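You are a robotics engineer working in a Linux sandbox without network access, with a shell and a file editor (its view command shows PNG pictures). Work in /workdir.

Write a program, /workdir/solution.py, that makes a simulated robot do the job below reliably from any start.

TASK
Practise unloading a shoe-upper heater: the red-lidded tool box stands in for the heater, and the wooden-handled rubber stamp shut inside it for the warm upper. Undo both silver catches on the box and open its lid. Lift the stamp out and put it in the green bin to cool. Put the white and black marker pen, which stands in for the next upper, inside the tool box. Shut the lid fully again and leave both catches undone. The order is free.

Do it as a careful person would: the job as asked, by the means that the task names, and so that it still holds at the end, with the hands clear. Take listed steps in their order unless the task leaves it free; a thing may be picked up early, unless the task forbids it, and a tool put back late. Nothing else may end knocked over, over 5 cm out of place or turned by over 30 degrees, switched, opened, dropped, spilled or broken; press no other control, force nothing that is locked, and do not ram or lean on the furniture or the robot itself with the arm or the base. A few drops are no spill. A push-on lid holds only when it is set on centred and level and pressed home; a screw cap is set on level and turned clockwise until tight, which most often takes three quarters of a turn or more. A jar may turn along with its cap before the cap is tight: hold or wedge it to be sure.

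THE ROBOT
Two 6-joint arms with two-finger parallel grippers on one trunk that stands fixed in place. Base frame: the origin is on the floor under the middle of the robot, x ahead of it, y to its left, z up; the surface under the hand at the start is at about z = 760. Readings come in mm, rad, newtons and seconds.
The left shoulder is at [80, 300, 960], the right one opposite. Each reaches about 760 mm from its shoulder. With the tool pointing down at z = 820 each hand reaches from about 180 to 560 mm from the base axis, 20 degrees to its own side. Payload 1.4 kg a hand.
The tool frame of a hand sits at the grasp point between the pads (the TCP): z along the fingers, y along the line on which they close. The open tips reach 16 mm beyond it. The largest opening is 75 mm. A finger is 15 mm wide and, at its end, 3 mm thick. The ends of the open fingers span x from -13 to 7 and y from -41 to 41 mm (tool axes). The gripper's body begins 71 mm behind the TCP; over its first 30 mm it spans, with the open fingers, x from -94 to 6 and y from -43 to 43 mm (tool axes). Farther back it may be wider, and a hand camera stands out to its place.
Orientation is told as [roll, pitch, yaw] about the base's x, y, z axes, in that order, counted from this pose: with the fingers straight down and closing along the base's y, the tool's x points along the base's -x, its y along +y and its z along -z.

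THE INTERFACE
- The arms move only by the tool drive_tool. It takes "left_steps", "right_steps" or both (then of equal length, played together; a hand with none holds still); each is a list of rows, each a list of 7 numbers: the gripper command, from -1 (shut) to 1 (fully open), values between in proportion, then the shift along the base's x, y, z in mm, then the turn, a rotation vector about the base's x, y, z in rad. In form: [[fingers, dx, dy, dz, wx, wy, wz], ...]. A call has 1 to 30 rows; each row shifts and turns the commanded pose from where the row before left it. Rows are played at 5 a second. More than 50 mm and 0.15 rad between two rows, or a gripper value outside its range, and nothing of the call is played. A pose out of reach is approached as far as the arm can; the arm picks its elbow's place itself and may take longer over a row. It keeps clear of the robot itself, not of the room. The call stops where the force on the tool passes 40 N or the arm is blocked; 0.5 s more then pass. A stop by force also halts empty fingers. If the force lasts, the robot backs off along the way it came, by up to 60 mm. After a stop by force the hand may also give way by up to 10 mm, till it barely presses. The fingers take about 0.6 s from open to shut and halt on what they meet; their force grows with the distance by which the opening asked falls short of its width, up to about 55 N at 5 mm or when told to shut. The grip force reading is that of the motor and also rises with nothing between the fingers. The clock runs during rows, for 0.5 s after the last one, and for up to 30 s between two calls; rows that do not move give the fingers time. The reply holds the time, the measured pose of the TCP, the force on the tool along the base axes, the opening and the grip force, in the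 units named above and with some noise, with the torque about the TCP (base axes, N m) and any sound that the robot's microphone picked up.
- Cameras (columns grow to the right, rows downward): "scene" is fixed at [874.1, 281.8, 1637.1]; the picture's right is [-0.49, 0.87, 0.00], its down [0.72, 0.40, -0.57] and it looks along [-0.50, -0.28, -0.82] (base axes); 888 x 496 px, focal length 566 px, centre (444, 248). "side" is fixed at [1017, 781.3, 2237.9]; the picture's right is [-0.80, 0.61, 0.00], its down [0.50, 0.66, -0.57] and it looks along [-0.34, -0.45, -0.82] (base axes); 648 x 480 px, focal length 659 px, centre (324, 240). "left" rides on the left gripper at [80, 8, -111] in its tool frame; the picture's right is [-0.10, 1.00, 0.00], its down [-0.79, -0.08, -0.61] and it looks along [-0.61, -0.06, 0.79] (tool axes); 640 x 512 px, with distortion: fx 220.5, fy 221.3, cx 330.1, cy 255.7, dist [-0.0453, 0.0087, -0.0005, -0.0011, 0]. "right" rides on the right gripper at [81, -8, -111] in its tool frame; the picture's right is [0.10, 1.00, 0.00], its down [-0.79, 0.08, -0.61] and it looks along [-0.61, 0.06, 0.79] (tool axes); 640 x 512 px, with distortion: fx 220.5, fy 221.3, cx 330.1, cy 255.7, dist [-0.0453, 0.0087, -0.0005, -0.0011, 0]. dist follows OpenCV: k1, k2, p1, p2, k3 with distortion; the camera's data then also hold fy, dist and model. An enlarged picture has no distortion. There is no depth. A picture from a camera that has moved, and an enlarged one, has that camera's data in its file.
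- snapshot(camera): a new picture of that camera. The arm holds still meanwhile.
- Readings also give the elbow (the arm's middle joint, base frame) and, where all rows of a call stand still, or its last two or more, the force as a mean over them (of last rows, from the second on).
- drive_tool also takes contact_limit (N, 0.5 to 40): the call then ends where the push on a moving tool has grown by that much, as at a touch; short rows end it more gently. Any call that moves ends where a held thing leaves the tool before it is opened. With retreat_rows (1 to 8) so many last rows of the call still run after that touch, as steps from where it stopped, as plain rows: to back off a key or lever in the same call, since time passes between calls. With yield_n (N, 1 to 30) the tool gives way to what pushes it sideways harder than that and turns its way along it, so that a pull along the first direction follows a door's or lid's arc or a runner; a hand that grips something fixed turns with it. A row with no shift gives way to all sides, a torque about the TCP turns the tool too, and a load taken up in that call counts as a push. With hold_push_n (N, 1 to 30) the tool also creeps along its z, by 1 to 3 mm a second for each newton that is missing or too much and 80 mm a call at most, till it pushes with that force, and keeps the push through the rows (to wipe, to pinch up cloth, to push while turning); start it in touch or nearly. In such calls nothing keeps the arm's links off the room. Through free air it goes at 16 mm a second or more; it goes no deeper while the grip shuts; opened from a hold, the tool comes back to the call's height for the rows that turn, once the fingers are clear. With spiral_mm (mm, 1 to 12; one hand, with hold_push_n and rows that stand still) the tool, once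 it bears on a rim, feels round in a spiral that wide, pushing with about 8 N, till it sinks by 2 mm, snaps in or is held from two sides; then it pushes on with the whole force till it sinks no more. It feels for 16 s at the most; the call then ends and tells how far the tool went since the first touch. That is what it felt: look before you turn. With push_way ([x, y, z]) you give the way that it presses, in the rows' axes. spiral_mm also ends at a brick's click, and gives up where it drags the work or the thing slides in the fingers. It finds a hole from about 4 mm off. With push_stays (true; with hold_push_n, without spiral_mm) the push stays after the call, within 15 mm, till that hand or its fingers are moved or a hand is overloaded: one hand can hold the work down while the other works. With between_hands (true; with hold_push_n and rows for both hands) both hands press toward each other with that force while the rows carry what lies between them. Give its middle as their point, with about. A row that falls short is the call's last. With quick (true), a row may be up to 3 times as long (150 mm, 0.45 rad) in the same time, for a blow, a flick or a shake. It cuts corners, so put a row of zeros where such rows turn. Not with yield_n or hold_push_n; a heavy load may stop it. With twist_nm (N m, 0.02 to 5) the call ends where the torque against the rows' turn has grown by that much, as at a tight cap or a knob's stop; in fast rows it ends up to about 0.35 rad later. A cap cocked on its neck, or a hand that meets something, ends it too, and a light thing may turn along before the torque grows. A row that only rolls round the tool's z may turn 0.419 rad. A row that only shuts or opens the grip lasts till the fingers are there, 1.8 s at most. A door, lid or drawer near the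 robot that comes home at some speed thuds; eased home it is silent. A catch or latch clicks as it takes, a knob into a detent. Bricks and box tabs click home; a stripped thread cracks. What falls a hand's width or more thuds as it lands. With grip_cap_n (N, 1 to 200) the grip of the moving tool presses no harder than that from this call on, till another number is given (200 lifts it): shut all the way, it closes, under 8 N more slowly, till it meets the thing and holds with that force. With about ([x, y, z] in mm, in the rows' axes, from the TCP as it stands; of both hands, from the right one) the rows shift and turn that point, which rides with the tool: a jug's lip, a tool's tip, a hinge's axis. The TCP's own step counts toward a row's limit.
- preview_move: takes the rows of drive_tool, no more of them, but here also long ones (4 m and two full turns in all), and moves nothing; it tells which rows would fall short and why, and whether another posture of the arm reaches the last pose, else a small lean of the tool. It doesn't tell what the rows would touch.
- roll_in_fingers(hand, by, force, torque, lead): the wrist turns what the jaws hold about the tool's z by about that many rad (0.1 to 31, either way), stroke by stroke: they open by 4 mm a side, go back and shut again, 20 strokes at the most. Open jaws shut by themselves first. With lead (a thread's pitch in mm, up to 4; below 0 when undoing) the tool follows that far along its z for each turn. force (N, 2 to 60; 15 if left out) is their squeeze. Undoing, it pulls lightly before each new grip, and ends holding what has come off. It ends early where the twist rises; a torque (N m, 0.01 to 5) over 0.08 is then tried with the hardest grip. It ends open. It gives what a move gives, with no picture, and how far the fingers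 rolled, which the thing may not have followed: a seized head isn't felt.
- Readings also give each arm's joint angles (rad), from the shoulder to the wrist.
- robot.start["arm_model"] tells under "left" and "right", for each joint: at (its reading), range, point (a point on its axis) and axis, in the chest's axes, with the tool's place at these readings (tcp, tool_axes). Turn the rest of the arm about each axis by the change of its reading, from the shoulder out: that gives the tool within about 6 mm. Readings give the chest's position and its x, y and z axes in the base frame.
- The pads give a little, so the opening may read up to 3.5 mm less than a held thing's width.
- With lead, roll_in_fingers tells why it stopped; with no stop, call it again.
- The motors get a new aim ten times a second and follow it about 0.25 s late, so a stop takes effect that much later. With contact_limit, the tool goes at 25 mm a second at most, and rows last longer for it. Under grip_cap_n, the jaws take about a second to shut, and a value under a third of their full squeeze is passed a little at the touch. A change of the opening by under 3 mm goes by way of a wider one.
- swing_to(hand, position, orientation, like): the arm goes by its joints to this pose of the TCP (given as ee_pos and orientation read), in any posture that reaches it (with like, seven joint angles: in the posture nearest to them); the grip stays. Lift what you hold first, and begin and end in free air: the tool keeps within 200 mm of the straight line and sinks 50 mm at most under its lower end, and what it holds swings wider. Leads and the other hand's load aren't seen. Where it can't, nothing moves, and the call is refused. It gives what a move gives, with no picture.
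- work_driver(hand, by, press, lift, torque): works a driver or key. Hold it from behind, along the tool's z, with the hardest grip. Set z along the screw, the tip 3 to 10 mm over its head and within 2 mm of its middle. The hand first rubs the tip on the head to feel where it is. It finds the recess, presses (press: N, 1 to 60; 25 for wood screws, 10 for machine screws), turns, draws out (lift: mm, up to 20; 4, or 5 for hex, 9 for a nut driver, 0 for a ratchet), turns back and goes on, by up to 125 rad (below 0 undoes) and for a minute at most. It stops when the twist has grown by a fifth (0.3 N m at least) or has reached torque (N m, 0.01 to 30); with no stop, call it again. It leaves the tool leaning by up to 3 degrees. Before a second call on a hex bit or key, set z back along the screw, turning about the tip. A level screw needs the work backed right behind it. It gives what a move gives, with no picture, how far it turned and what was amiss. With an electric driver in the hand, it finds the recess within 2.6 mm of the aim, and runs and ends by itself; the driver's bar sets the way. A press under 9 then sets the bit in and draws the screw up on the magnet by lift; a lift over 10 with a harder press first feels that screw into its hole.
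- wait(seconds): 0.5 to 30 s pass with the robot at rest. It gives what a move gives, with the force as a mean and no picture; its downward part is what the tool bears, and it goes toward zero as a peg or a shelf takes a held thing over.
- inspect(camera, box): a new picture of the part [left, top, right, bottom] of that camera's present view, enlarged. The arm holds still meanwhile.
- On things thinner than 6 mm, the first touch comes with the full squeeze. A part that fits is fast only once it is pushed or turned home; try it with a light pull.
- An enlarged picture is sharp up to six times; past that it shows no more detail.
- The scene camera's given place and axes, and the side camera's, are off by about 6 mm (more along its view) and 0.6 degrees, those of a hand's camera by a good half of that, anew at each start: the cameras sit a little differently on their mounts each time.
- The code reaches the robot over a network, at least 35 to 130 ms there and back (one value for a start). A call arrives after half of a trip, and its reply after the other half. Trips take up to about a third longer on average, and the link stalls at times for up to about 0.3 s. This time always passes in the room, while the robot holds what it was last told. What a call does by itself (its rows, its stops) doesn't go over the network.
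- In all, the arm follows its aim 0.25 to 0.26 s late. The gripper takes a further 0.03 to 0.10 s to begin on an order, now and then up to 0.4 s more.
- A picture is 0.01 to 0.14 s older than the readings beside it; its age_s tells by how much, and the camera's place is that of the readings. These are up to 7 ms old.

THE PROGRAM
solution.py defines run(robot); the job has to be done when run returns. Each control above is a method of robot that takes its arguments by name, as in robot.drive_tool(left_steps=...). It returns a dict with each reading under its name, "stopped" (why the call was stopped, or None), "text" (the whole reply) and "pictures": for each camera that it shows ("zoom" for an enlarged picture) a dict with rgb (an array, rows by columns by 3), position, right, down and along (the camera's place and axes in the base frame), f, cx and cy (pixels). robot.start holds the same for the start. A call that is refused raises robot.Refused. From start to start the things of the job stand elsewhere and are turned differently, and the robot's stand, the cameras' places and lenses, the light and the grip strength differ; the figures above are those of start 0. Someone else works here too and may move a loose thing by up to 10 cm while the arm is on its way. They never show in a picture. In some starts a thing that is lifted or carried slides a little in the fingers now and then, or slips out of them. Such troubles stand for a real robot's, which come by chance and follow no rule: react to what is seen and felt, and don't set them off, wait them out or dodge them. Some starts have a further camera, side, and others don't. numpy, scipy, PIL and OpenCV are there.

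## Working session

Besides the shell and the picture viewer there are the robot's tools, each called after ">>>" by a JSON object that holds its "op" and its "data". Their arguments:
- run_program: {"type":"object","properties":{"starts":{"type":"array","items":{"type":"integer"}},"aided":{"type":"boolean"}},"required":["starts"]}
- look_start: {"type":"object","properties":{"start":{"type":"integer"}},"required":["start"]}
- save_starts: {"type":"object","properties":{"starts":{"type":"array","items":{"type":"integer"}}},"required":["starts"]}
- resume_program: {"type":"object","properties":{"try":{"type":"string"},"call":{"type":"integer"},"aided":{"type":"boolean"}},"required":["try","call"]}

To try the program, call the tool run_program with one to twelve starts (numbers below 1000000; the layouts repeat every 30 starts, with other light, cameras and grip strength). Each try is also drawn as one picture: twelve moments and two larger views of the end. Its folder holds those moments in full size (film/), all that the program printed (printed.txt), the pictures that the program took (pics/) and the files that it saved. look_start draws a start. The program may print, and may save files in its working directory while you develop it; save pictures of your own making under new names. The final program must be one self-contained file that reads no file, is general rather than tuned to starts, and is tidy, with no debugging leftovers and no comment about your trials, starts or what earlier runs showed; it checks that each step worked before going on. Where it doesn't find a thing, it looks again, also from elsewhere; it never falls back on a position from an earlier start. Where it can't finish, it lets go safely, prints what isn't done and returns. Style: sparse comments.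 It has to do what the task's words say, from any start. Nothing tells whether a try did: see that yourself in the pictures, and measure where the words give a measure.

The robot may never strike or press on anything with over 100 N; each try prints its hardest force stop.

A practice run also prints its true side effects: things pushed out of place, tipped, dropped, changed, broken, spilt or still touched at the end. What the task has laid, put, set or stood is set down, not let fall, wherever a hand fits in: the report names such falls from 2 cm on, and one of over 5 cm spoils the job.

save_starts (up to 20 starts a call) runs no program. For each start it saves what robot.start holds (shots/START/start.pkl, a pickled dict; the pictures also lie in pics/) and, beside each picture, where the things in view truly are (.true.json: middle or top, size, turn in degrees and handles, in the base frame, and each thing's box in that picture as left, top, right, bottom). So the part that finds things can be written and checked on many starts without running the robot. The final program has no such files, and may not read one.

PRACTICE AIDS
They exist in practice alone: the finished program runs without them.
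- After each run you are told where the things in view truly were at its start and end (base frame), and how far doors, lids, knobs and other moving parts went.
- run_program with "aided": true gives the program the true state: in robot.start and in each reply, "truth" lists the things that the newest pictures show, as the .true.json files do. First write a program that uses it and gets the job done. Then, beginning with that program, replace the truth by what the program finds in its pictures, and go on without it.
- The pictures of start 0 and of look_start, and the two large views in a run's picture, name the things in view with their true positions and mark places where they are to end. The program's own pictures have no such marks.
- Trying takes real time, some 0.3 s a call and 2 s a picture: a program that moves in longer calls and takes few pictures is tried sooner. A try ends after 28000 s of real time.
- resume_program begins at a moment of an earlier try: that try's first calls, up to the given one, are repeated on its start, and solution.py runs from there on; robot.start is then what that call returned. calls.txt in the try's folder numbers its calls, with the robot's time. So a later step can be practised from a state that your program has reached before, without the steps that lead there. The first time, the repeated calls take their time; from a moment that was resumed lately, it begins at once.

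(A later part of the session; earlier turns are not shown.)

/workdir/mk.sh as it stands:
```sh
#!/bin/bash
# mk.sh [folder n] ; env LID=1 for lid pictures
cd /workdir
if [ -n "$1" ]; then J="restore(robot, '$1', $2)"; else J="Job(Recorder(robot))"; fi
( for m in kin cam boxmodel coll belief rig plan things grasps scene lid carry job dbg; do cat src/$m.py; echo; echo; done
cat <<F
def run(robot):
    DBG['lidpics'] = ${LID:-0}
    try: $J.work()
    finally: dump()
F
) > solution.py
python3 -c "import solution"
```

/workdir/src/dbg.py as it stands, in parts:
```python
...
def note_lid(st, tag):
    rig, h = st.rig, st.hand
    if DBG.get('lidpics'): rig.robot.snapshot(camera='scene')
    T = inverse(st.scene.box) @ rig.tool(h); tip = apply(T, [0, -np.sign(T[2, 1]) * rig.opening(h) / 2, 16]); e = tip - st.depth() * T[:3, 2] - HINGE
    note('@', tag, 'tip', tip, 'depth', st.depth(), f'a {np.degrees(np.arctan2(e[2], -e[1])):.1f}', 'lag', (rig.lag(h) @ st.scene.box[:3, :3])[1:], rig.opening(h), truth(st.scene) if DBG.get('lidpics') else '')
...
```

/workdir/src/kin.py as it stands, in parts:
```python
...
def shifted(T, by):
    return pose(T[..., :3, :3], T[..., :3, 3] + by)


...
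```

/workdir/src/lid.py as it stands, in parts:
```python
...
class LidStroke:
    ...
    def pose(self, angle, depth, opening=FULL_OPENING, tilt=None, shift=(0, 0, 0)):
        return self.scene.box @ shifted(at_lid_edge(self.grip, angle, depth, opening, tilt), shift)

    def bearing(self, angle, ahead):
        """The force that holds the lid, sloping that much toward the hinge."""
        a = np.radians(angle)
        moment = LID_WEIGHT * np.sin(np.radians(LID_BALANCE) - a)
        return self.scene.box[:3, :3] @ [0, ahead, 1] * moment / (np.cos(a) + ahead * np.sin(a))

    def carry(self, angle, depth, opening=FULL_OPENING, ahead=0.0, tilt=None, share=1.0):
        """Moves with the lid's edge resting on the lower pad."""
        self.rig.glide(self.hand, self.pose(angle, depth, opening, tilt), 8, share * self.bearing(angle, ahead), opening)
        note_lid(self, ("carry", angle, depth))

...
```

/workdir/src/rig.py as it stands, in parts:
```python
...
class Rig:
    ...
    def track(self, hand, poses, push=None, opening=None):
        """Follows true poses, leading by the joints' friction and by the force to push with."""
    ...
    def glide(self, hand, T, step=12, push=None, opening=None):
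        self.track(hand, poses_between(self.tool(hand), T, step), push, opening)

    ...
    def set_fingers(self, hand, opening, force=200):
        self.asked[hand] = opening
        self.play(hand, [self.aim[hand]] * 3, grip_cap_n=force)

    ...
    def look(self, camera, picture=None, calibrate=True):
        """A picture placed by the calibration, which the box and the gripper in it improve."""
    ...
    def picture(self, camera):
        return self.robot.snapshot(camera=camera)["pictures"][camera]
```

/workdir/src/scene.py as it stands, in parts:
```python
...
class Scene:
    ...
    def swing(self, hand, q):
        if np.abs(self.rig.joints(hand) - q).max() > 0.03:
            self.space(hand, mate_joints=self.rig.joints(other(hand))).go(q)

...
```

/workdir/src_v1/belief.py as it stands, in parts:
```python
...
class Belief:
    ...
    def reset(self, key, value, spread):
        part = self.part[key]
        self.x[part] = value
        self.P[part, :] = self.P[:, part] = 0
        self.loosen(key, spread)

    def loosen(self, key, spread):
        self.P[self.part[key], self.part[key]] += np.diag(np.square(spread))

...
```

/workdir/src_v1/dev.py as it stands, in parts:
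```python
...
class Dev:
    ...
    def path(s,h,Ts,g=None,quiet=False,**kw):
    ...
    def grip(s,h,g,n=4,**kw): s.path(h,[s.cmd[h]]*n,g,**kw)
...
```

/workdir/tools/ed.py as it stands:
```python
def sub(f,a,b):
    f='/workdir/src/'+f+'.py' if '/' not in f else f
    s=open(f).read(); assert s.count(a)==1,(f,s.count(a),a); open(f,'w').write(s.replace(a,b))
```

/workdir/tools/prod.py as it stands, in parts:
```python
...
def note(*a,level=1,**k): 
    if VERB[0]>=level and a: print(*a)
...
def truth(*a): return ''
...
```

```bash
cd /workdir && python3 - <<'E'
import sys; sys.path.insert(0,'tools')
from ed import sub
sub('lid','''    for angle in (75, 64):
        stroke.swing(angle, 23)
    rig.set_fingers(hand, 0, 6)
    stroke.swing(55, 23)
    rig.asked[hand] = rig.opening(hand) + 3
    stroke.carry(46, max(stroke.depth(), 23) + 5, 45)
    stroke.carry(30, max(stroke.depth(), 28) + 2)
    depth = max(stroke.depth(), 28)
    stroke.carry(16, depth, tilt=82)
    scene.belief.reset("lid", np.radians(15), [0.05])
    scene.belief.loosen("box", [3, 3, 0.012])
    stroke.carry(12, depth, tilt=73)
    scene.belief.reset("lid", np.radians(12), [0.04])
    rig.look("scene")
    rig.look(hand)
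''','''    for angle in (75, 64, 57):
        stroke.swing(angle, 23)
    rig.track(hand, [stroke.pose(57, 23, rig.opening(hand))], stroke.bearing(57, -0.35))
    rig.set_fingers(hand, rig.opening(hand) + 5)
    note_lid(stroke, "loose")
    for angle, opening, ahead, tilt in ((52, 35, -0.35, None), (43, 55, -0.3, None), (30, 75, -0.2, None), (18, 75, 0, 82), (12, 75, 0, 73)):
        stroke.carry(angle, np.clip(stroke.depth(), 25, 42), opening, ahead, tilt)
    scene.belief.reset("lid", np.radians(12), [0.04])
    scene.place_box({camera: rig.picture(camera) for camera in ("scene", hand)})
''')
sub('scene','''    def read_lid(self, hand):
        """Tells from where the red is whether the lid is open or shut, and places the box anew."""
        cameras = self.rig.fixed_cameras + [hand]
        pictures = [self.rig.picture(camera) for camera in cameras]
        views = [self.rig.look(camera, picture, False) for camera, picture in zip(cameras, pictures)]
''','''    def place_box(self, pictures):
        """Finds the box anew after it may have been shifted."""
        for spread in ([3, 3, 0.012], [15, 15, 0.06]):
            self.belief.loosen("box", spread)
            if sum(self.rig.look(*shot).fitted for shot in pictures.items()) > 1:
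                break
        note("place_box", spread, truth(self))

    def read_lid(self, hand):
        """Tells from where the red is whether the lid is open or shut, and places the box anew."""
        pictures = {camera: self.rig.picture(camera) for camera in self.rig.fixed_cameras + [hand]}
        views = [self.rig.look(*shot, False) for shot in pictures.items()]
''')
sub('scene','''        for spread in ([3, 3, 0.012], [15, 15, 0.06]):
            self.belief.loosen("box", spread)
            if sum(self.rig.look(camera, picture).fitted for camera, picture in zip(cameras, pictures)) > 1:
                break
        note("read_lid", np.round(red, 2).tolist(), spread, truth(self))
''','''        note("read_lid", np.round(red, 2).tolist())
        self.place_box(pictures)
''')
E
LID=1 ./mk.sh 020_start0 179
```

```text
(no output)
```

>>> {"op": "resume_program", "data": {"try": "020_start0", "call": 179, "aided": true}}

```text
start 0: the program ran to its end; ended at 283 s after 62 calls; force stops 0; side effects: none; picture: runs/022_start0/film.png
truly, at the start (base frame, mm): left tool box catch middle [574.0, 220.0, 880.0], turned to 0.1 degrees (shut 0.0, open 80.0); right tool box catch middle [416.0, 62.0, 880.0], turned to 0.1 degrees (shut 0.0, open 80.0); tool box lid middle [575.0, 62.0, 927.0], turned to -0.0 degrees (shut 0.0, open 105.0); rubber stamp middle [541.0, 25.0, 803.0], turned -135.0 degrees; counting bin middle [359.0, -173.0, 795.0], turned -143.0 degrees; marker pen middle [551.0, -180.0, 769.0], turned -131.0 degrees; tool box middle [575.0, 62.0, 821.0], turned -135.0 degrees; ink pad middle [438.0, -368.0, 768.0], turned -135.0 degrees; battery fan speed dial middle [582.0, -469.0, 807.0], turned to 0.0 degrees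 (shut 0.0, open 120.0); paper packing slip middle [161.0, -210.0, 760.0], its own corners [[173.0, -120.0, 761.0], [72.0, -228.0, 760.0], [148.0, -300.0, 760.0], [249.0, -192.0, 761.0]], 100% lying open; battery fan middle [576.0, -539.0, 959.0], turned 175.0 degrees; battery fan vanes middle [579.0, -497.0, 1025.0], turned to 0.0 degrees (shut 0.0, open 180.0); reject bin middle [732.0, -414.0, 805.0], turned -135.0 degrees; rusty small nut middle [728.0, -438.0, 769.0], turned -90.0 degrees; small washer middle [778.0, -273.0, 765.0], turned -106.0 degrees; small washer middle [788.0, -302.0, 765.0], turned -113.0 degrees
truly, at the end (base frame, mm): left tool box catch middle [558.0, 237.0, 854.0], turned to 80.0 degrees (shut 0.0, open 80.0); right tool box catch middle [398.0, 80.0, 854.0], turned to 80.0 degrees (shut 0.0, open 80.0); tool box lid middle [566.0, 69.0, 927.0], turned to -0.0 degrees (shut 0.0, open 105.0); rubber stamp middle [359.0, -172.0, 803.0], turned -154.0 degrees; counting bin middle [359.0, -173.0, 795.0], turned -143.0 degrees; tool box middle [565.0, 69.0, 821.0], turned -136.0 degrees; battery fan vanes middle [579.0, -497.0, 1025.0], turned to 0.0 degrees (shut 0.0, open 180.0); ink pad middle [438.0, -368.0, 768.0], turned -135.0 degrees; battery fan middle [576.0, -539.0, 959.0], turned 175.0 degrees; battery fan speed dial middle [582.0, -469.0, 807.0], turned to 0.0 degrees (shut 0.0, open 120.0); paper packing slip middle [161.0, -210.0, 760.0], its own corners [[173.0, -120.0, 761.0], [72.0, -228.0, 760.0], [148.0, -300.0, 760.0], [249.0, -192.0, 761.0]], 100% lying open
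truly, parts that move: left tool box catch turns from 0 (shut) to 80 (open) degrees: 0.1 at the start, 0.1 to 80 on the way, 80 at the end; right tool box catch turns from 0 (shut) to 80 (open) degrees: 0.1 at the start, 0.1 to 80 on the way, 80 at the end; tool box lid turns from 0 (shut) to 105 (open) degrees: -0 at the start, -0 to 105 on the way, -0 at the end; battery fan speed dial turns from 0 (shut) to 120 (open) degrees: 0 at the start, 0 to 0 on the way, 0 at the end; battery fan vanes turns from 0 (shut) to 180 (open) degrees: 0 at the start, 0 to 0 on the way, 0 at the end
```

```bash
cd /workdir && ./nn 22
```

```text
179 == checkpoint
179 stroke left [0 -90 0 0 80]
187 @ pinch tip [1.4 185.5 314.6] depth 0 a 112.6 lag [-1.5 -4.1] 13.4 true [575 61] -135.0 [80.0, 80.0, 105.0]
189 @ ('swing', 100, 23) tip [-1.6 163.6 322.3] depth 0 a 106.2 lag [2.9 -12.2] 12.6 true [575 61] -135.0 [80.0, 80.0, 99.2]
191 @ ('swing', 94, 23) tip [-1.4 142.4 325.5] depth 47 a 87.1 lag [3 -10] 11.8 true [575 61] -135.0 [80.0, 80.0, 93.2]
193 @ ('swing', 86, 23) tip [-1.2 114.1 329.7] depth 43 a 80.4 lag [3.3 -5.1] 11.2 true [575 61] -135.0 [80.0, 80.0, 85.3]
196 @ ('swing', 75, 23) tip [-1 73.7 329.4] depth 3 a 80.2 lag [1.8 -0.8] 10.3 true [575 61] -135.0 [80.0, 80.0, 74.2]
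198 @ ('swing', 64, 23) tip [0.2 37.5 316.3] depth 19 a 65.2 lag [2.5 -1.8] 11.1 true [575 61] -135.0 [80.0, 80.0, 63.6]
200 @ ('swing', 57, 23) tip [-0.5 16 303.2] depth 21 a 57.8 lag [2.2 -1.2] 12.8 true [575 61] -135.0 [80.0, 80.0, 57.0]
203 @ loose tip [-0.2 15.4 303.3] depth 20 a 58.0 lag [7.9 -32.2] 18.5 true [572.4 64.3] -136.0 [80.0, 80.0, 55.2]
205 @ ('carry', 52, (25)) tip [-0.7 3.1 286] depth 31 a 49.9 lag [8.1 -40.7] 35.3 true [571 63] -135.0 [80.0, 80.0, 48.0]
207 @ ('carry', 43, (31)) tip [-0.9 -14.5 258.1] depth 39 a 39.9 lag [6.9 -41.6] 55.6 true [572.4 65.3] -136.0 [80.0, 80.0, 38.4]
209 @ ('carry', 30, (39)) tip [-0.2 -34.8 229.2] depth 39 a 30.1 lag [3.8 -29.1] 75.0 true [570.4 66.3] -136.0 [80.0, 80.0, 28.9]
211 @ ('carry', 18, (39)) tip [0.8 -50.5 187.6] depth 40 a 19.3 lag [1.5 -25.2] 75.0 true [569.4 66.3] -136.0 [80.0, 80.0, 18.4]
213 @ ('carry', 12, (40)) tip [1.5 -56.3 158.1] depth 42 a 12.7 lag [-5 -35] 75.0 true [569.4 66.3] -136.0 [80.0, 80.0, 12.4]
215 place_box [15, 15, 0.06] true [569.4 66.3] -136.0 [80.0, 80.0, 12.4]
215 half 12.62530577542756 true [569.4 66.3] -136.0 [80.0, 80.0, 12.4]
217 @ ('carry', 9, 15) tip [2.2 -80.2 155.6] depth 19 a 10.2 lag [-0.5 -29.1] 75.0 true [568.4 67.3] -136.0 [80.0, 80.0, 9.9]
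219 @ ('carry', 3, 12) tip [2.7 -87.2 132.7] depth 15 a 3.6 lag [-1.3 -18.3] 75.0 true [568.4 67.3] -136.0 [80.0, 80.0, 3.5]
221 @ ('carry', 1.2, 9) tip [3 -91.8 124.1] depth 11 a 0.9 lag [-0.3 -11.9] 75.0 true [568.4 67.3] -136.0 [80.0, 80.0, 1.4]
223 @ ('carry', 1, 4) tip [3.4 -95.3 125.7] depth 7 a 1.0 lag [0.6 -17.9] 75.0 true [568.4 67.3] -136.0 [80.0, 80.0, 1.2]
225 @ ('carry', 1, 0) tip [3.3 -99.9 126] depth 2 a 0.7 lag [0.3 -15.9] 75.0 true [568.4 67.3] -136.0 [80.0, 80.0, 1.0]
227 @ ('carry', 0.8, -4) tip [3.1 -103.4 126.7] depth 0 a 0.7 lag [0.8 -15.5] 75.0 true [568.4 67.3] -136.0 [80.0, 80.0, 0.8]
229 @ ('carry', 0, -6) tip [2.5 -105.3 126.3] depth 0 a 0.6 lag [2.1 -9.8] 75.0 true [568.4 67.3] -136.0 [80.0, 80.0, 0.8]
231 @ down tip [2.8 -105.8 125.4] depth 0 a 0.4 lag [6.9 12.8] 74.9 true [568.4 67.3] -136.0 [80.0, 80.0, 0.8]
232 heard thud
236 read_lid [0.95, 0.01]
236 place_box [3, 3, 0.012] true [567.4 68.3] -136.0 [80.0, 80.0, -0.0]
236 == checkpoint
238 catch 112.0 0.89 true [567.4 68.3] -136.0 [80.0, 80.0, -0.0]
240 catch -112.0 0.83 true [567.4 68.3] -136.0 [80.0, 80.0, -0.0]
240 == checkpoint
```

```bash
cd /workdir && python3 - <<'E'
import sys; sys.path.insert(0,'tools')
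from ed import sub
sub('lid','''    for angle, depth, share in ((9, 15, 1), (3, 12, 0.8), (1.2, 9, 0.5), (1, 4, 0.5), (1, 0, 0.5), (0.8, -4, 0.5), (0, -6, 0.3)):
        stroke.carry(angle, depth, tilt=73, share=share)
    rig.glide(hand, stroke.pose(0, -7, shift=[0, -2, -7]), 4)
''','''    ajar = 2 if at_lip else 1
    for angle, depth, share in ((9, 15, 1), (3, 10, 0.8), (ajar, 3, 0.6), (ajar, -8, 0.6)):
        stroke.carry(angle, depth, tilt=73, share=share)
    rig.glide(hand, stroke.pose(0, -7, shift=[0, -2, -7]), 3)
''')
sub('lid','''    wall = 12 if abs(stroke.grip[0]) < 35 else 3
    astride = [0, 0, wall / 2 - 20]
''','''    at_lip = abs(stroke.grip[0]) < 35
    astride = [0, 0, -14 if at_lip else -18.5]
''')
E
./mk.sh
```

```text
(no output)
```

>>> {"op": "run_program", "data": {"starts": [1,3,5,6], "aided": true}}

```text
start 1: the program ran to its end; ended at 387 s after 252 calls; force stops 0; side effects: none; picture: runs/023_start1/film.png
truly, at the start (base frame, mm): left tool box catch middle [574.0, 220.0, 880.0], turned to 0.1 degrees (shut 0.0, open 80.0); right tool box catch middle [416.0, 62.0, 880.0], turned to 0.1 degrees (shut 0.0, open 80.0); tool box lid middle [575.0, 62.0, 927.0], turned to -0.0 degrees (shut 0.0, open 105.0); rubber stamp middle [541.0, 25.0, 803.0], turned -135.0 degrees; counting bin middle [304.0, -107.0, 795.0], turned -14.0 degrees; marker pen middle [588.0, -157.0, 769.0], turned -138.0 degrees; tool box middle [575.0, 62.0, 821.0], turned -135.0 degrees; ink pad middle [438.0, -368.0, 768.0], turned -135.0 degrees; battery fan speed dial middle [582.0, -469.0, 807.0], turned to 0.0 degrees (shut 0.0, open 120.0); paper packing slip middle [161.0, -210.0, 760.0], its own corners [[173.0, -120.0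, 761.0], [72.0, -228.0, 760.0], [148.0, -300.0, 760.0], [249.0, -192.0, 761.0]], 100% lying open; battery fan middle [576.0, -539.0, 959.0], turned 175.0 degrees; battery fan vanes middle [579.0, -497.0, 1025.0], turned to 0.0 degrees (shut 0.0, open 180.0); reject bin middle [732.0, -414.0, 805.0], turned -135.0 degrees; rusty small nut middle [728.0, -438.0, 769.0], turned -90.0 degrees; small washer middle [778.0, -273.0, 765.0], turned -106.0 degrees; small washer middle [788.0, -302.0, 765.0], turned -113.0 degrees
truly, at the end (base frame, mm): left tool box catch middle [559.0, 234.0, 854.0], turned to 80.0 degrees (shut 0.0, open 80.0); right tool box catch middle [401.0, 76.0, 854.0], turned to 80.0 degrees (shut 0.0, open 80.0); tool box lid middle [569.0, 66.0, 927.0], turned to -0.0 degrees (shut 0.0, open 105.0); rubber stamp middle [303.0, -104.0, 803.0], turned -130.0 degrees; counting bin middle [304.0, -107.0, 795.0], turned -14.0 degrees; tool box middle [568.0, 66.0, 821.0], turned -135.0 degrees; battery fan vanes middle [579.0, -497.0, 1025.0], turned to 0.0 degrees (shut 0.0, open 180.0); ink pad middle [438.0, -368.0, 768.0], turned -135.0 degrees; battery fan middle [576.0, -539.0, 959.0], turned 175.0 degrees; paper packing slip middle [161.0, -210.0, 760.0], its own corners [[173.0, -120.0, 761.0], [72.0, -228.0, 760.0], [148.0, -300.0, 760.0], [249.0, -192.0, 761.0]], 100% lying open; battery fan speed dial middle [582.0, -469.0, 807.0], turned to 0.0 degrees (shut 0.0, open 120.0)
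truly, parts that move: left tool box catch turns from 0 (shut) to 80 (open) degrees: 0.1 at the start, 0 to 80 on the way, 80 at the end; right tool box catch turns from 0 (shut) to 80 (open) degrees: 0.1 at the start, 0 to 80 on the way, 80 at the end; tool box lid turns from 0 (shut) to 105 (open) degrees: -0 at the start, -0 to 105 on the way, -0 at the end; battery fan speed dial turns from 0 (shut) to 120 (open) degrees: 0 at the start, 0 to 0 on the way, 0 at the end; battery fan vanes turns from 0 (shut) to 180 (open) degrees: 0 at the start, 0 to 0 on the way, 0 at the end
Trouble: the lid doesn't come up with the finger

start 3: the program ran to its end; ended at 231 s after 148 calls; force stops 0; side effects: none; picture: runs/023_start3/film.png
truly, at the start (base frame, mm): left tool box catch middle [574.0, 220.0, 880.0], turned to 0.1 degrees (shut 0.0, open 80.0); right tool box catch middle [416.0, 62.0, 880.0], turned to 0.1 degrees (shut 0.0, open 80.0); tool box lid middle [575.0, 62.0, 927.0], turned to -0.0 degrees (shut 0.0, open 105.0); counting bin middle [359.0, -156.0, 795.0], turned -126.0 degrees; marker pen middle [523.0, -242.0, 769.0], turned -1.0 degrees; tool box middle [575.0, 62.0, 821.0], turned -135.0 degrees; ink pad middle [438.0, -368.0, 768.0], turned -135.0 degrees; battery fan speed dial middle [582.0, -469.0, 807.0], turned to 0.0 degrees (shut 0.0, open 120.0); paper packing slip middle [161.0, -210.0, 760.0], its own corners [[173.0, -120.0, 761.0], [72.0, -228.0, 760.0], [148.0, -300.0, 760.0], [249.0, -192.0, 761.0]], 100% lying open; battery fan middle [576.0, -539.0, 959.0], turned 175.0 degrees; battery fan vanes middle [579.0, -497.0, 1025.0], turned to 0.0 degrees (shut 0.0, open 180.0); reject bin middle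 [732.0, -414.0, 805.0], turned -135.0 degrees; rusty small nut middle [728.0, -438.0, 769.0], turned -90.0 degrees; small washer middle [788.0, -302.0, 765.0], turned -113.0 degrees; small washer middle [807.0, -292.0, 766.0], turned -105.0 degrees; small washer middle [810.0, -270.0, 765.0], turned -88.0 degrees
truly, at the end (base frame, mm): left tool box catch middle [563.0, 232.0, 854.0], turned to 80.0 degrees (shut 0.0, open 80.0); right tool box catch middle [404.0, 74.0, 854.0], turned to 80.0 degrees (shut 0.0, open 80.0); tool box lid middle [697.0, -62.0, 978.0], turned to 105.0 degrees (shut 0.0, open 105.0); rubber stamp middle [354.0, -155.0, 803.0], turned -154.0 degrees; counting bin middle [359.0, -156.0, 795.0], turned -126.0 degrees; marker pen middle [562.0, -319.0, 770.0], turned -10.0 degrees; tool box middle [572.0, 64.0, 821.0], turned -135.0 degrees; battery fan vanes middle [579.0, -497.0, 1025.0], turned to 0.0 degrees (shut 0.0, open 180.0); ink pad middle [438.0, -368.0, 768.0], turned -135.0 degrees; battery fan middle [576.0, -539.0, 959.0], turned 175.0 degrees; battery fan speed dial middle [582.0, -469.0, 807.0], turned to 0.0 degrees (shut 0.0, open 120.0); paper packing slip middle [161.0, -210.0, 760.0], its own corners [[173.0, -120.0, 761.0], [72.0, -228.0, 760.0], [148.0, -300.0, 760.0], [249.0, -192.0, 761.0]], 100% lying open
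truly, parts that move: left tool box catch turns from 0 (shut) to 80 (open) degrees: 0.1 at the start, -0 to 80 on the way, 80 at the end; right tool box catch turns from 0 (shut) to 80 (open) degrees: 0.1 at the start, -0 to 80 on the way, 80 at the end; tool box lid turns from 0 (shut) to 105 (open) degrees: -0 at the start, -0 to 105 on the way, 105 at the end; battery fan speed dial turns from 0 (shut) to 120 (open) degrees: 0 at the start, 0 to 0 on the way, 0 at the end; battery fan vanes turns from 0 (shut) to 180 (open) degrees: 0 at the start, 0 to 0 on the way, 0 at the end
Trouble: the grip missed the marker pen
Trouble: the marker pen is no longer where it was
Trouble: the marker pen is no longer where it was
Trouble: the marker pen is no longer where it was

start 5: the program ran to its end; ended at 187 s after 132 calls; force stops 0; side effects: stamp was dragged, not carried; picture: runs/023_start5/film.png
truly, at the start (base frame, mm): left tool box catch middle [610.0, 185.0, 880.0], turned to 0.1 degrees (shut 0.0, open 80.0); right tool box catch middle [451.0, 27.0, 880.0], turned to 0.1 degrees (shut 0.0, open 80.0); tool box lid middle [610.0, 26.0, 927.0], turned to -0.0 degrees (shut 0.0, open 105.0); counting bin middle [368.0, -141.0, 795.0], turned 58.0 degrees; marker pen middle [454.0, -256.0, 769.0], turned 30.0 degrees; tool box middle [610.0, 27.0, 821.0], turned -135.0 degrees; ink pad middle [474.0, -403.0, 768.0], turned -135.0 degrees; paper packing slip middle [196.0, -245.0, 760.0], its own corners [[208.0, -155.0, 761.0], [107.0, -264.0, 760.0], [184.0, -335.0, 760.0], [285.0, -227.0, 761.0]], 100% lying open; battery fan speed dial middle [617.0, -504.0, 807.0], turned to 0.0 degrees (shut 0.0, open 120.0); battery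 fan middle [611.0, -574.0, 959.0], turned 175.0 degrees; battery fan vanes middle [615.0, -533.0, 1025.0], turned to 0.0 degrees (shut 0.0, open 180.0); reject bin middle [767.0, -449.0, 805.0], turned -135.0 degrees; rusty small nut middle [764.0, -474.0, 769.0], turned -90.0 degrees; rusty lock nut middle [781.0, -435.0, 770.0], turned -115.0 degrees; small washer middle [823.0, -338.0, 765.0], turned -113.0 degrees
truly, at the end (base frame, mm): left tool box catch middle [609.0, 184.0, 854.0], turned to 80.0 degrees (shut 0.0, open 80.0); right tool box catch middle [455.0, 22.0, 854.0], turned to 80.0 degrees (shut 0.0, open 80.0); tool box lid middle [752.0, -105.0, 978.0], turned to 105.0 degrees (shut 0.0, open 105.0); rubber stamp middle [591.0, -21.0, 803.0], turned -134.0 degrees; counting bin middle [368.0, -141.0, 795.0], turned 58.0 degrees; marker pen middle [454.0, -256.0, 769.0], turned 30.0 degrees; tool box middle [623.0, 17.0, 821.0], turned -133.0 degrees; battery fan vanes middle [615.0, -533.0, 1025.0], turned to 0.0 degrees (shut 0.0, open 180.0); ink pad middle [474.0, -403.0, 768.0], turned -135.0 degrees; paper packing slip middle [196.0, -245.0, 760.0], its own corners [[208.0, -155.0, 761.0], [107.0, -264.0, 760.0], [184.0, -335.0, 760.0], [285.0, -227.0, 761.0]], 100% lying open; battery fan middle [611.0, -574.0, 959.0], turned 175.0 degrees; battery fan speed dial middle [617.0, -504.0, 807.0], turned to 0.0 degrees (shut 0.0, open 120.0)
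truly, parts that move: left tool box catch turns from 0 (shut) to 80 (open) degrees: 0.1 at the start, 0.1 to 80 on the way, 80 at the end; right tool box catch turns from 0 (shut) to 80 (open) degrees: 0.1 at the start, -0 to 80 on the way, 80 at the end; tool box lid turns from 0 (shut) to 105 (open) degrees: -0 at the start, -0 to 105 on the way, 105 at the end; battery fan speed dial turns from 0 (shut) to 120 (open) degrees: 0 at the start, 0 to 0 on the way, 0 at the end; battery fan vanes turns from 0 (shut) to 180 (open) degrees: 0 at the start, 0 to 0 on the way, 0 at the end
Trouble: the lid doesn't come up with the finger
Trouble: the lid doesn't come up with the finger
Trouble: the stamp can't be grasped where it lies
Trouble: the stamp can't be grasped where it lies

start 6: the program ran to its end; ended at 313 s after 212 calls; force stops 0; side effects: tool box was pushed out of place; picture: runs/023_start6/film.png
truly, at the start (base frame, mm): left tool box catch middle [539.0, 256.0, 880.0], turned to 0.1 degrees (shut 0.0, open 80.0); right tool box catch middle [381.0, 97.0, 880.0], turned to 0.1 degrees (shut 0.0, open 80.0); tool box lid middle [539.0, 97.0, 927.0], turned to -0.0 degrees (shut 0.0, open 105.0); counting bin middle [312.0, -93.0, 795.0], turned -149.0 degrees; marker pen middle [292.0, -224.0, 769.0], turned -54.0 degrees; tool box middle [539.0, 97.0, 821.0], turned -135.0 degrees; ink pad middle [403.0, -332.0, 768.0], turned -135.0 degrees; battery fan speed dial middle [547.0, -433.0, 807.0], turned to 0.0 degrees (shut 0.0, open 120.0); battery fan middle [541.0, -503.0, 959.0], turned 175.0 degrees; battery fan vanes middle [544.0, -462.0, 1025.0], turned to 0.0 degrees (shut 0.0, open 180.0); paper packing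 slip middle [125.0, -175.0, 760.0], its own corners [[137.0, -85.0, 761.0], [36.0, -193.0, 760.0], [113.0, -265.0, 760.0], [214.0, -156.0, 761.0]], 100% lying open; reject bin middle [697.0, -378.0, 805.0], turned -135.0 degrees; rusty small nut middle [693.0, -403.0, 769.0], turned -90.0 degrees; small washer middle [743.0, -238.0, 765.0], turned -106.0 degrees; small washer middle [753.0, -267.0, 765.0], turned -113.0 degrees; small washer middle [772.0, -256.0, 766.0], turned -105.0 degrees
truly, at the end (base frame, mm): left tool box catch middle [484.0, 304.0, 854.0], turned to 80.0 degrees (shut 0.0, open 80.0); right tool box catch middle [330.0, 141.0, 854.0], turned to 80.0 degrees (shut 0.0, open 80.0); tool box lid middle [498.0, 136.0, 927.0], turned to -0.0 degrees (shut 0.0, open 105.0); rubber stamp middle [307.0, -92.0, 803.0], turned -161.0 degrees; counting bin middle [312.0, -93.0, 795.0], turned -149.0 degrees; tool box middle [498.0, 136.0, 821.0], turned -134.0 degrees; battery fan vanes middle [544.0, -462.0, 1025.0], turned to 0.0 degrees (shut 0.0, open 180.0); ink pad middle [403.0, -332.0, 768.0], turned -135.0 degrees; battery fan middle [541.0, -503.0, 959.0], turned 175.0 degrees; battery fan speed dial middle [547.0, -433.0, 807.0], turned to 0.0 degrees (shut 0.0, open 120.0); paper packing slip middle [125.0, -175.0, 760.0], its own corners [[137.0, -85.0, 761.0], [36.0, -193.0, 760.0], [113.0, -265.0, 760.0], [214.0, -156.0, 761.0]], 100% lying open
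truly, parts that move: left tool box catch turns from 0 (shut) to 80 (open) degrees: 0.1 at the start, 0.1 to 80 on the way, 80 at the end; right tool box catch turns from 0 (shut) to 80 (open) degrees: 0.1 at the start, 0 to 80 on the way, 80 at the end; tool box lid turns from 0 (shut) to 105 (open) degrees: -0 at the start, -0 to 105 on the way, -0 at the end; battery fan speed dial turns from 0 (shut) to 120 (open) degrees: 0 at the start, 0 to 0 on the way, 0 at the end; battery fan vanes turns from 0 (shut) to 180 (open) degrees: 0 at the start, 0 to 0 on the way, 0 at the end
Trouble: the marker pen is no longer where it was
```

```bash
cd /workdir && cat > nn <<'E'
#!/bin/bash
# nn RUN[.START] [from] [to]
r=${1%%.*}; s='*'; [[ $1 == *.* ]] && s=${1##*.}
d=$(ls -d /workdir/runs/$(printf %03d $r)_start$s); grep -Ev "fit n=|settle [0-3]|match 0\.[0-3]|cheapest" $d/notes.txt | awk -v a=${2:-0} -v b=${3:-9999} '$1>=a && $1<=b' | sed -E 's/ +/ /g; s/\[ /[/g; s/ \]/]/g; s/\.([] ,])/\1/g; s/np\.int64//' | sed -E 's/np.(int|float)64//g' | cut -c1-170
E
./nn 23.6
```

```text
0 == checkpoint
12 green bin [309.7 -89 795] match 0.89 share 0.58 [6546]
12 survey green bin [295.2 -33.8 35] up 1.0 err [-2.3 4 0] yaw -2
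12 marker pen [289.3 -219.8 769] match 0.62 share 0.77 [1914]
12 survey marker pen [401.9 44.8 9] up 1.0 err [-2.7 4.2 0] yaw -0
12 == checkpoint
14 catch 112.0 2.99 box [543.3 94.4] -135.2 true [541 96] -135.0 [0.1, 0.1, -0.0]
25 snap 8 [113.7 -143.9 124.3]
31 catch 112.0 0.85 box [544 94.3] -135.1 true [541 95] -135.0 [0.1, 80.0, -0.0]
34 catch -112.0 3.15 box [544.5 94.2] -135.2 true [541 95] -135.0 [0.1, 80.0, -0.0]
42 snap 6.5 [-109.7 -145.8 122]
48 catch -112.0 0.82 box [545.1 95] -135.4 true [541 95] -135.0 [78.4, 80.0, -0.0]
49 stroke left [0 90 0 0 72]
58 @ ('lift', 4) tip [-1.1 -101.9 137.3] depth 0 a 3.7 lag [-7.5 -25.4] 75.0 
59 @ ('lift', 10) tip [-1.8 -97.3 160.4] depth 1 a 10.2 lag [0.1 -11.6] 75.0 
60 @ ('lift', 20) tip [-1 -90.6 190.5] depth 0 a 18.7 lag [-0.9 -11.7] 75.0 
61 @ ('lift', 30) tip [-0.9 -74.3 221.5] depth 3 a 28.0 lag [-2.3 -19.1] 75.0 
63 @ ('carry', 42, 20) tip [-0.5 -28.7 264.8] depth 19 a 42.3 lag [-3 -8.2] 59.8 
64 @ ('carry', 54, 24) tip [-1 6.4 290.6] depth 29 a 51.9 lag [-2.8 -12] 44.7 
65 @ ('carry', 62, (29)) tip [-1.3 37.2 306.7] depth 43 a 57.6 lag [-1 -10.2] 32.4 
66 @ narrow tip [-0.9 42.1 306.2] depth 47 a 57.8 lag [-1.9 -8.5] 19.4 
67 @ pinch tip [-1.4 42.4 307.3] depth 47 a 58.0 lag [-1.6 -7.4] 19.4 
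68 stopped stopped in row 6 (left hand): the held thing left the tool; the commanded pose is now the measured one
69 @ ('swing', 72, 28) tip [-0.6 68.5 327.5] depth 19 a 74.3 lag [-2.1 1.3] 8.0 
70 @ ('swing', 80, 28) tip [-0.5 92.9 331.2] depth 16 a 82.0 lag [-6 3.5] 7.7 
72 @ ('swing', 90.5, 28) tip [-0.2 127.8 330.2] depth 20 a 90.5 lag [-8.2 3.2] 7.7 
73 @ ('swing', 101, 28) tip [0.4 164.2 322.7] depth 23 a 100.0 lag [-7.5 1.9] 7.6 
79 read_lid [0.0, 0.99]
79 place_box [3, 3, 0.012] box [537.8 100.4] -134.6 true [532.7 101.6] -134.0 [80.0, 80.0, 105.0]
82 stamp [502.8 66.3 803] match 0.86 share 0.75 [1479, 456, 807]
82 stamp [48.6 -0.9 43] up 1.0 err [4.8 -0.7 0] yaw 2
82 == checkpoint
82 grasp left 6305 [-2.5 -2 23.7] z [0.5 1.7 -9.8] y [-7 7.1 0.9]
85 green bin [314.6 -93.1 795] match 0.79 share 0.16 [774]
85 again green bin [294.3 -23.6 35] up 1.0 err [2.6 -0.1 0] yaw -2
85 stamp [502.8 64.3 803] match 0.83 share 0.84 [2365, 1423, 1718]
85 again stamp [50.1 0.1 43] up 1.0 err [4.8 -2.7 0] yaw 2
85 grasp left 6305 [-2.5 -2 23.7] z [0.5 1.7 -9.8] y [-7 7.1 0.9]
89 green bin [316 -93 795] match 0.76 share 0.09 [459]
89 again green bin False
89 stamp [501.5 64.1 803] match 0.79 share 0.77 [1835, 1215, 1403]
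89 again stamp [51.1 -0.6 43] up 1.0 err [3.5 -2.9 0] yaw 4
89 grasp left 6305 [-2.5 -2 23.7] z [0.5 1.7 -9.8] y [-7 7.1 0.9]
94 settle 4 7.3
100 settle 4 1.1
100 down [1.1 -0.1 0.3]
101 gripped 29.8 [1.2 -0.1 0.8]
102 == checkpoint
102 place [294.2 -23.7 43] z [1.2 1.3 -9.8] y [-3.1 9.5 0.9]
105 green bin [311.1 -94.6 795] match 0.92 share 0.65 [4198]
105 again green bin [297.6 -25.3 35] up 1.0 err [-0.9 -1.6 0] yaw -1
105 place [297.6 -25.3 43] z [1.2 1.3 -9.8] y [-3.1 9.5 0.9]
108 green bin [310.5 -94.4 795] match 0.91 share 0.64 [4331]
108 again green bin [297.9 -25.9 35] up 1.0 err [-1.5 -1.4 0] yaw -1
108 place [297.9 -25.9 43] z [1.2 1.3 -9.8] y [-3 9.5 0.9]
113 settle 4 1.5
115 set down [-0.4 -0.8 3.6] [0.7 -2.2 11.2]
121 green bin [312.4 -93.3 795] match 0.84 share 0.84 [5702]
121 again green bin [295.7 -25.4 35] up 1.0 err [0.4 -0.3 0] yaw 0
121 stamp [311.7 -97 803] match 0.92 share 0.92 [3384, 2069, 2309]
121 again stamp [298.8 -23.3 43] up 1.0 err [4.7 -5 0] yaw -0
121 == checkpoint
121 grasp right 5925 [22 0 8] z [0 0 -10] y [-9.9 1.7 0]
125 green bin [311.7 -94.5 795] match 0.80 share 0.49 [2760]
125 again green bin [297 -25.2 35] up 1.0 err [-0.3 -1.5 0] yaw -1
125 marker pen [292.8 -224.6 769] match 0.49 share 0.79 [1079]
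125 again marker pen False
125 TROUBLE the marker pen is no longer where it was
125 == checkpoint
128 marker pen [294.7 -223.7 769] match 0.50 share 0.74 [846]
128 seek marker pen [401.3 53.3 9] up 1.0 err [2.7 0.3 0] yaw -0
128 == checkpoint
128 grasp right 5925 [22 0 8] z [0 0 -10] y [-9.9 1.7 0]
131 green bin [312.3 -96.4 795] match 0.81 share 0.48 [2730]
131 again green bin [297.9 -23.2 35] up 1.0 err [0.3 -3.4 0] yaw -0
131 marker pen [292.6 -226.4 769] match 0.53 share 0.80 [1118]
131 marker pen [177.6 -162.2 769] match 0.44 share 0.08 [64]
131 marker pen [175 -162.2 769] match 0.46 share 0.07 [58]
131 marker pen [175.7 -163 769] match 0.46 share 0.08 [62]
131 again marker pen [404.7 53.6 9] up 1.0 err [0.6 -2.4 0] yaw -1
131 grasp right 5925 [22 0 8] z [0 0 -10] y [-9.8 1.8 0]
135 green bin [337.6 -102 795] match 0.85 share 0.38 [2587]
135 again green bin [284.2 -1.3 35] up 1.0 err [25.6 -9 0] yaw -90
135 marker pen [291.4 -226.5 769] match 0.57 share 0.83 [1207]
135 marker pen [262.9 -121.4 773] match 0.47 share 0.31 [73]
135 again marker pen [405.6 52.7 9] up 1.0 err [-0.6 -2.5 0] yaw -1
135 grasp right 5925 [22 0 8] z [0 0 -10] y [-9.8 1.9 0]
140 settle 4 1.6
142 down [1.7 -0.2 -1.6]
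143 gripped 19.1 [2.3 0.3 -1.6]
144 == checkpoint
144 handover [(-24), (20), (-90), (0), (14.0)] [(60), (-20), (190), (100), (-20), (40)]
154 taken 16.0 19.1 [-0 -0 3] [1.5 -3.3 -12.5]
157 == checkpoint
157 place [-25 0 18.3] z [-3.4 0.5 -9.4] y [-1.4 -9.9 -0]
161 green bin [315.2 -93.4 795] match 0.62 share 0.05 [215]
161 again green bin False
161 place [-25 -0 18.3] z [-3.4 0.5 -9.4] y [-1.4 -9.9 -0]
164 green bin [311.1 -116.3 795] match 0.61 share 0.03 [139]
164 again green bin False
164 place [-25 -0 18.3] z [-3.4 0.5 -9.4] y [-1.4 -9.9 -0]
169 set down [-5.3 -2.8 2] [-2.4 -4 10]
175 green bin [314.4 -94.8 795] match 0.62 share 0.05 [203]
175 again green bin False
175 marker pen [547.2 124.3 773] match 0.86 share 0.87 [915]
175 again marker pen [-24.4 -9.3 13] up 1.0 err [9.2 7.3 0] yaw -1
175 == checkpoint
175 stroke left [0 90 0 10 72]
181 @ pinch tip [-4.7 185.1 315.7] depth 30 a 104.3 lag [-4.1 -0.9] 10.7 
182 @ ('swing', 100, 23) tip [-7.5 162.5 321.7] depth 41 a 94.8 lag [2.1 -7.4] 10.7 
183 @ ('swing', 94, 23) tip [-6.6 141.2 326.5] depth 41 a 88.7 lag [1.9 -5.6] 10.8 
184 @ ('swing', 86, 23) tip [-4.4 112.7 330.7] depth 31 a 83.4 lag [2 -3.1] 10.8 
186 @ ('swing', 75, 23) tip [-5.1 74.3 326.9] depth 30 a 72.9 lag [2.7 -3.1] 10.6 
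187 @ ('swing', 64, 23) tip [-3.7 37.4 312.1] depth 31 a 61.5 lag [2.7 -5.6] 11.6 
188 @ ('swing', 57, 23) tip [-4.7 17.7 300.7] depth 28 a 56.1 lag [4.7 -5] 12.4 
190 @ loose tip [-5.3 19 301] depth 29 a 56.2 lag [8.4 -22.8] 18.2 
191 @ ('carry', 52, (29)) tip [0.6 4.1 300.8] depth 9 a 57.8 lag [2.2 -13.4] 35.6 
192 @ ('carry', 43, (25)) tip [2.4 -22.9 268.4] depth 21 a 44.0 lag [2.7 -20] 55.6 
193 @ ('carry', 30, (25)) tip [5 -49.9 224.9] depth 25 a 29.5 lag [2.9 -16.1] 74.9 
194 @ ('carry', 18, (25)) tip [5.2 -66.6 183.1] depth 26 a 17.9 lag [1.9 -11.6] 74.9 
195 @ ('carry', 12, (26)) tip [5.6 -75.1 157] depth 24 a 11.4 lag [-5.4 -19] 74.9 
197 place_box [15, 15, 0.06] box [505.1 131] -133.4 true [500.5 131.3] -133.0 [80.0, 80.0, 15.2]
197 half 13.251053575849763 box [505.1 131] -133.4 true [500.5 131.3] -133.0 [80.0, 80.0, 15.2]
198 @ ('carry', 9, 15) tip [3.9 -86.1 149.9] depth 15 a 8.6 lag [-1 -18.5] 74.9 
199 @ ('carry', 3, 10) tip [4.2 -95.3 127.3] depth 7 a 1.6 lag [-2 -12.2] 74.9 
200 @ ('carry', 2, 3) tip [4.2 -101.7 123.8] depth 0 a -0.1 lag [-0.8 -11] 74.9 
201 heard thud
201 @ ('carry', 2, -8) tip [4.1 -112.4 124.2] depth 0 a 0.1 lag [-0.8 -13.5] 74.9 
202 @ down tip [3.3 -114.2 113.5] depth 0 a -2.7 lag [0.7 -1.5] 74.8 
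207 read_lid [0.95, 0.06]
207 place_box [3, 3, 0.012] box [502.6 134.4] -133.7 true [499.7 134.6] -134.0 [80.0, 80.0, -0.0]
207 == checkpoint
209 catch 112.0 0.88 box [502.5 134.2] -133.6 true [499.7 134.6] -134.0 [80.0, 80.0, -0.0]
211 catch -112.0 0.85 box [502.5 134.3] -133.7 true [499.7 134.6] -134.0 [80.0, 80.0, -0.0]
211 == checkpoint
```

```bash
cd /workdir && ./nn 23.5
```

```text
0 == checkpoint
12 green bin [377.8 -145 795] match 0.91 share 0.70 [8836]
12 survey green bin [288.9 -51 35] up 1.0 err [9.8 -4 0] yaw 1
12 marker pen [462.1 -259.4 769] match 0.74 share 0.76 [2019]
12 survey marker pen [310.3 89.5 9] up 1.0 err [8.1 -3.4 0] yaw 0
12 == checkpoint
14 catch 112.0 3.29 box [618.1 23.3] -134.9 true [612 25] -135.0 [0.1, 0.1, -0.0]
24 snap 6.5 [116.1 -157.9 105.6]
30 catch 112.0 0.82 box [619 23.7] -134.9 true [612 25] -135.0 [0.1, 78.3, -0.0]
33 catch -112.0 3.35 box [619.2 23.9] -135.0 true [612 25] -135.0 [0.1, 78.3, -0.0]
40 settle 4 1.5
44 snap 6.5 [-109.5 -145.6 122.2]
50 catch -112.0 0.77 box [619.6 25] -135.1 true [612 25] -135.0 [80.0, 78.4, -0.0]
51 stroke left [0 -90 0 0 72]
60 @ ('lift', 4) tip [-1 -102.8 135] depth 0 a 3.0 lag [-12.9 -45.6] 74.9 
61 @ ('lift', 10) tip [-1.3 -97.8 159.9] depth 1 a 10.0 lag [-3.3 -26.8] 74.9 
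62 @ ('lift', 20) tip [0.1 -89.7 190] depth 2 a 18.5 lag [-1.7 -22.7] 74.9 
63 @ ('lift', 30) tip [1.1 -75.6 211.1] depth 7 a 24.8 lag [-2.8 -37.2] 74.9 
64 heard thud
67 read_lid [0.95, 0.1]
67 place_box [3, 3, 0.012] box [617.4 24.2] -134.9 true [611 25] -135.0 [80.0, 79.1, -0.0]
67 TROUBLE the lid doesn't come up with the finger
67 == checkpoint
69 catch 112.0 0.88 box [617.4 24] -134.8 true [611 25] -135.0 [80.0, 79.1, -0.0]
71 catch -112.0 0.82 box [617.5 24.2] -134.9 true [611 25] -135.0 [80.0, 79.1, -0.0]
71 stroke left [0 -90 0 0 88]
80 @ ('lift', 4) tip [0.2 -102.8 136.1] depth 0 a 3.3 lag [-13.3 -44.5] 74.9 
81 @ ('lift', 10) tip [-1.3 -98.8 162.1] depth 0 a 10.5 lag [-4.3 -24.6] 74.9 
82 @ ('lift', 20) tip [0.7 -92 186.9] depth 0 a 17.6 lag [-4.1 -26.1] 74.9 
83 @ ('lift', 30) tip [0.8 -76.9 211.9] depth 6 a 25.0 lag [-4.2 -36.5] 74.9 
84 heard thud
87 read_lid [0.95, 0.1]
87 place_box [3, 3, 0.012] box [615.6 25.5] -134.7 true [609 27] -135.0 [80.0, 79.9, -0.0]
87 TROUBLE the lid doesn't come up with the finger
87 == checkpoint
89 catch 112.0 0.88 box [615.6 25.4] -134.7 true [609 27] -135.0 [80.0, 79.9, -0.0]
91 catch -112.0 0.87 box [615.6 25.5] -134.7 true [609 27] -135.0 [80.0, 79.9, -0.0]
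91 stroke left [0 -90 0 0 88]
99 @ ('lift', 4) tip [0.2 -103 138.3] depth 0 a 3.9 lag [-13.8 -42.4] 74.9 
100 @ ('lift', 10) tip [0.4 -99.3 162.9] depth 0 a 10.7 lag [-4.8 -23.8] 74.9 
101 @ ('lift', 20) tip [1 -91.3 191.6] depth 0 a 18.9 lag [-4.7 -25.6] 74.9 
102 @ ('lift', 30) tip [0.9 -74.9 215.7] depth 6 a 26.2 lag [-2.4 -32.7] 74.9 
104 @ ('carry', 42, 20) tip [-0.6 -30.1 264.4] depth 18 a 42.2 lag [-3.8 -15.6] 59.8 
105 @ ('carry', 54, 24) tip [0.5 5.3 288.7] depth 30 a 51.1 lag [-3.1 -18.1] 44.4 
106 @ ('carry', 62, (30)) tip [1 37.2 305.7] depth 44 a 57.3 lag [-1.3 -13.3] 31.9 
107 @ narrow tip [-0.3 41.8 308.8] depth 44 a 58.8 lag [-1.7 -6.1] 19.2 
108 @ pinch tip [0.9 42.3 308.2] depth 46 a 58.4 lag [-1.2 -6.6] 19.3 
109 @ ('swing', 72, 28) tip [-1.9 67.6 325.1] depth 31 a 70.6 lag [-2.1 -2.5] 10.2 
110 @ ('swing', 80, 28) tip [-1.1 94.5 329.9] depth 28 a 79.1 lag [-3.8 1.7] 7.7 
112 @ ('swing', 87.5, 28) tip [-3 120.1 331.4] depth 28 a 86.2 lag [-4.8 2.3] 7.6 
113 @ ('swing', 95, 28) tip [-7.5 145.2 331.9] depth 31 a 92.3 lag [-6.4 1.7] 7.6 
119 read_lid [0.0, 1.0]
119 place_box [15, 15, 0.06] box [632.5 12.9] -133.7 true [624.5 14.3] -133.0 [80.0, 80.0, 105.0]
122 stamp [599.1 -24.3 803] match 0.88 share 0.71 [1761, 918, 1013]
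122 stamp [49.9 1.3 43] up 1.0 err [8.1 -3.3 0] yaw 2
122 == checkpoint
122 grasp right 7251 [-6 -7.9 22.6] z [-2.8 2 -9.4] y [-7.6 5.6 3.4]
126 green bin [375 -137.8 795] match 0.77 share 0.43 [2293]
126 again green bin [286.9 -82.3 35] up 1.0 err [7 3.2 0] yaw -3
126 stamp [600.6 -17.5 803] match 0.85 share 0.79 [1899, 1193, 1170]
126 again stamp [44 -2.3 43] up 1.0 err [9.6 3.5 0] yaw -3
126 grasp right 7251 [-6 -7.9 22.6] z [-2.8 2 -9.4] y [-7.6 5.6 3.4]
130 green bin [377.8 -140.6 795] match 0.79 share 0.18 [971]
130 again green bin [287.1 -78.3 35] up 1.0 err [9.8 0.4 0] yaw 3
130 stamp [614.2 -30.9 780] match 0.71 share 0.60 [738, 741, 427]
130 again stamp [44.4 16.8 20] up 0.0 err [23.2 -9.9 -23] yaw 0
130 TROUBLE the stamp can't be grasped where it lies
130 == checkpoint
131 TROUBLE the stamp can't be grasped where it lies
```

```bash
cd /workdir && ./nn 23.3 115 | grep -v "green bin"; ./nn 23.1 | grep -E "@ .'lift|TROUBLE|place_box|gripped|taken|set down|heard"
```

```text
117 marker pen [523 -240.8 769] match 0.69 share 0.74 [919]
117 again marker pen [245.5 181.4 9] up 1.0 err [-0 1.2 0] yaw 0
117 grasp right 10881 [-21.7 -0 14.6] z [-2.4 0.1 -9.7] y [-7.1 -6.9 1.7]
121 again marker pen False
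121 grasp right 10881 [-21.7 -0 14.6] z [-2.4 0.1 -9.7] y [-7.1 -6.9 1.7]
123 down [-0.7 -0.7 -0.7]
124 gripped 0.0 [-1 -1.2 -1.6]
126 TROUBLE the grip missed the marker pen
126 == checkpoint
127 grasp right 10881 [-21.7 -0 14.6] z [-2.4 0.1 -9.7] y [-7.1 -6.9 1.7]
129 again marker pen False
129 TROUBLE the marker pen is no longer where it was
129 == checkpoint
132 seek marker pen None
135 marker pen [557.4 -318 769] match 0.64 share 0.65 [656]
135 marker pen [776.3 -189 769] match 0.42 share 0.29 [258]
135 seek marker pen [275.7 260.7 9] up 1.0 err [-4.6 1 -1] yaw 1
135 == checkpoint
135 grasp right 2075 [-19.1 0 21.2] z [-2.9 4.1 -8.7] y [-8.1 -5.9 0]
138 again marker pen False
138 TROUBLE the marker pen is no longer where it was
138 == checkpoint
141 seek marker pen None
144 marker pen [557.2 -317.9 769] match 0.64 share 0.65 [653]
144 marker pen [778 -189.8 769] match 0.43 share 0.28 [275]
144 seek marker pen [275.6 260.7 9] up 1.0 err [-4.8 1.1 -1] yaw 1
144 == checkpoint
144 grasp right 2075 [-19.1 0 21.2] z [-2.9 4.1 -8.7] y [-8.1 -5.9 0]
147 marker pen [561.7 -321.9 769] match 0.40 share 0.70 [778]
147 again marker pen False
147 TROUBLE the marker pen is no longer where it was
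24 gripped 15.7 [2 -2.6 -2.7]
37 set down [-1.8 -0.9 -1.1] [-1 -0.1 6.2]
90 @ ('lift', 4) tip [-1.7 -103 138.2] depth 0 a 3.9 lag [-13.5 -40.1] 75.2 
91 @ ('lift', 10) tip [-1.9 -99.3 160.2] depth 0 a 10.0 lag [-4.5 -24.6] 75.2 
92 @ ('lift', 20) tip [0.6 -90.3 188.7] depth 1 a 18.2 lag [-3 -24.1] 75.2 
93 @ ('lift', 30) tip [0.3 -77.4 212.7] depth 5 a 25.2 lag [-4.7 -34] 75.2 
94 heard thud
97 place_box [3, 3, 0.012] box [584.4 60.1] -134.5 true [576 60] -135.0 [78.7, 80.0, -0.0]
97 TROUBLE the lid doesn't come up with the finger
110 @ ('lift', 4) tip [-0.9 -103.8 133.2] depth 0 a 2.5 lag [-14 -45.3] 74.9 
111 @ ('lift', 10) tip [-0.3 -100 157.4] depth 0 a 9.2 lag [-5 -27.6] 74.9 
112 @ ('lift', 20) tip [0.6 -90.2 188.9] depth 1 a 18.2 lag [-4.2 -26.9] 74.9 
113 @ ('lift', 30) tip [0.3 -76.3 213.5] depth 5 a 25.6 lag [-3.6 -33.8] 74.9 
130 place_box [3, 3, 0.012] box [581 61.7] -134.6 true [573 62] -135.0 [80.0, 80.0, 105.0]
146 gripped 29.1 [-0.3 0.4 -1.1]
161 set down [-1.3 2.7 -1.1] [-0.2 0.8 7.4]
178 gripped 19.1 [-0.4 0.5 -1.4]
191 taken 15.9 19.1 [1.9 3.7 -2.2] [1.9 -0.6 -2.9]
208 set down [1.2 2.6 0.4] [3 2.7 9.7]
237 place_box [3, 3, 0.012] box [579.1 64.1] -134.7 true [571 64] -135.0 [80.0, 80.0, 12.1]
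247 place_box [3, 3, 0.012] box [578.1 65] -134.6 true [570 65] -135.0 [80.0, 80.0, -0.0]
```

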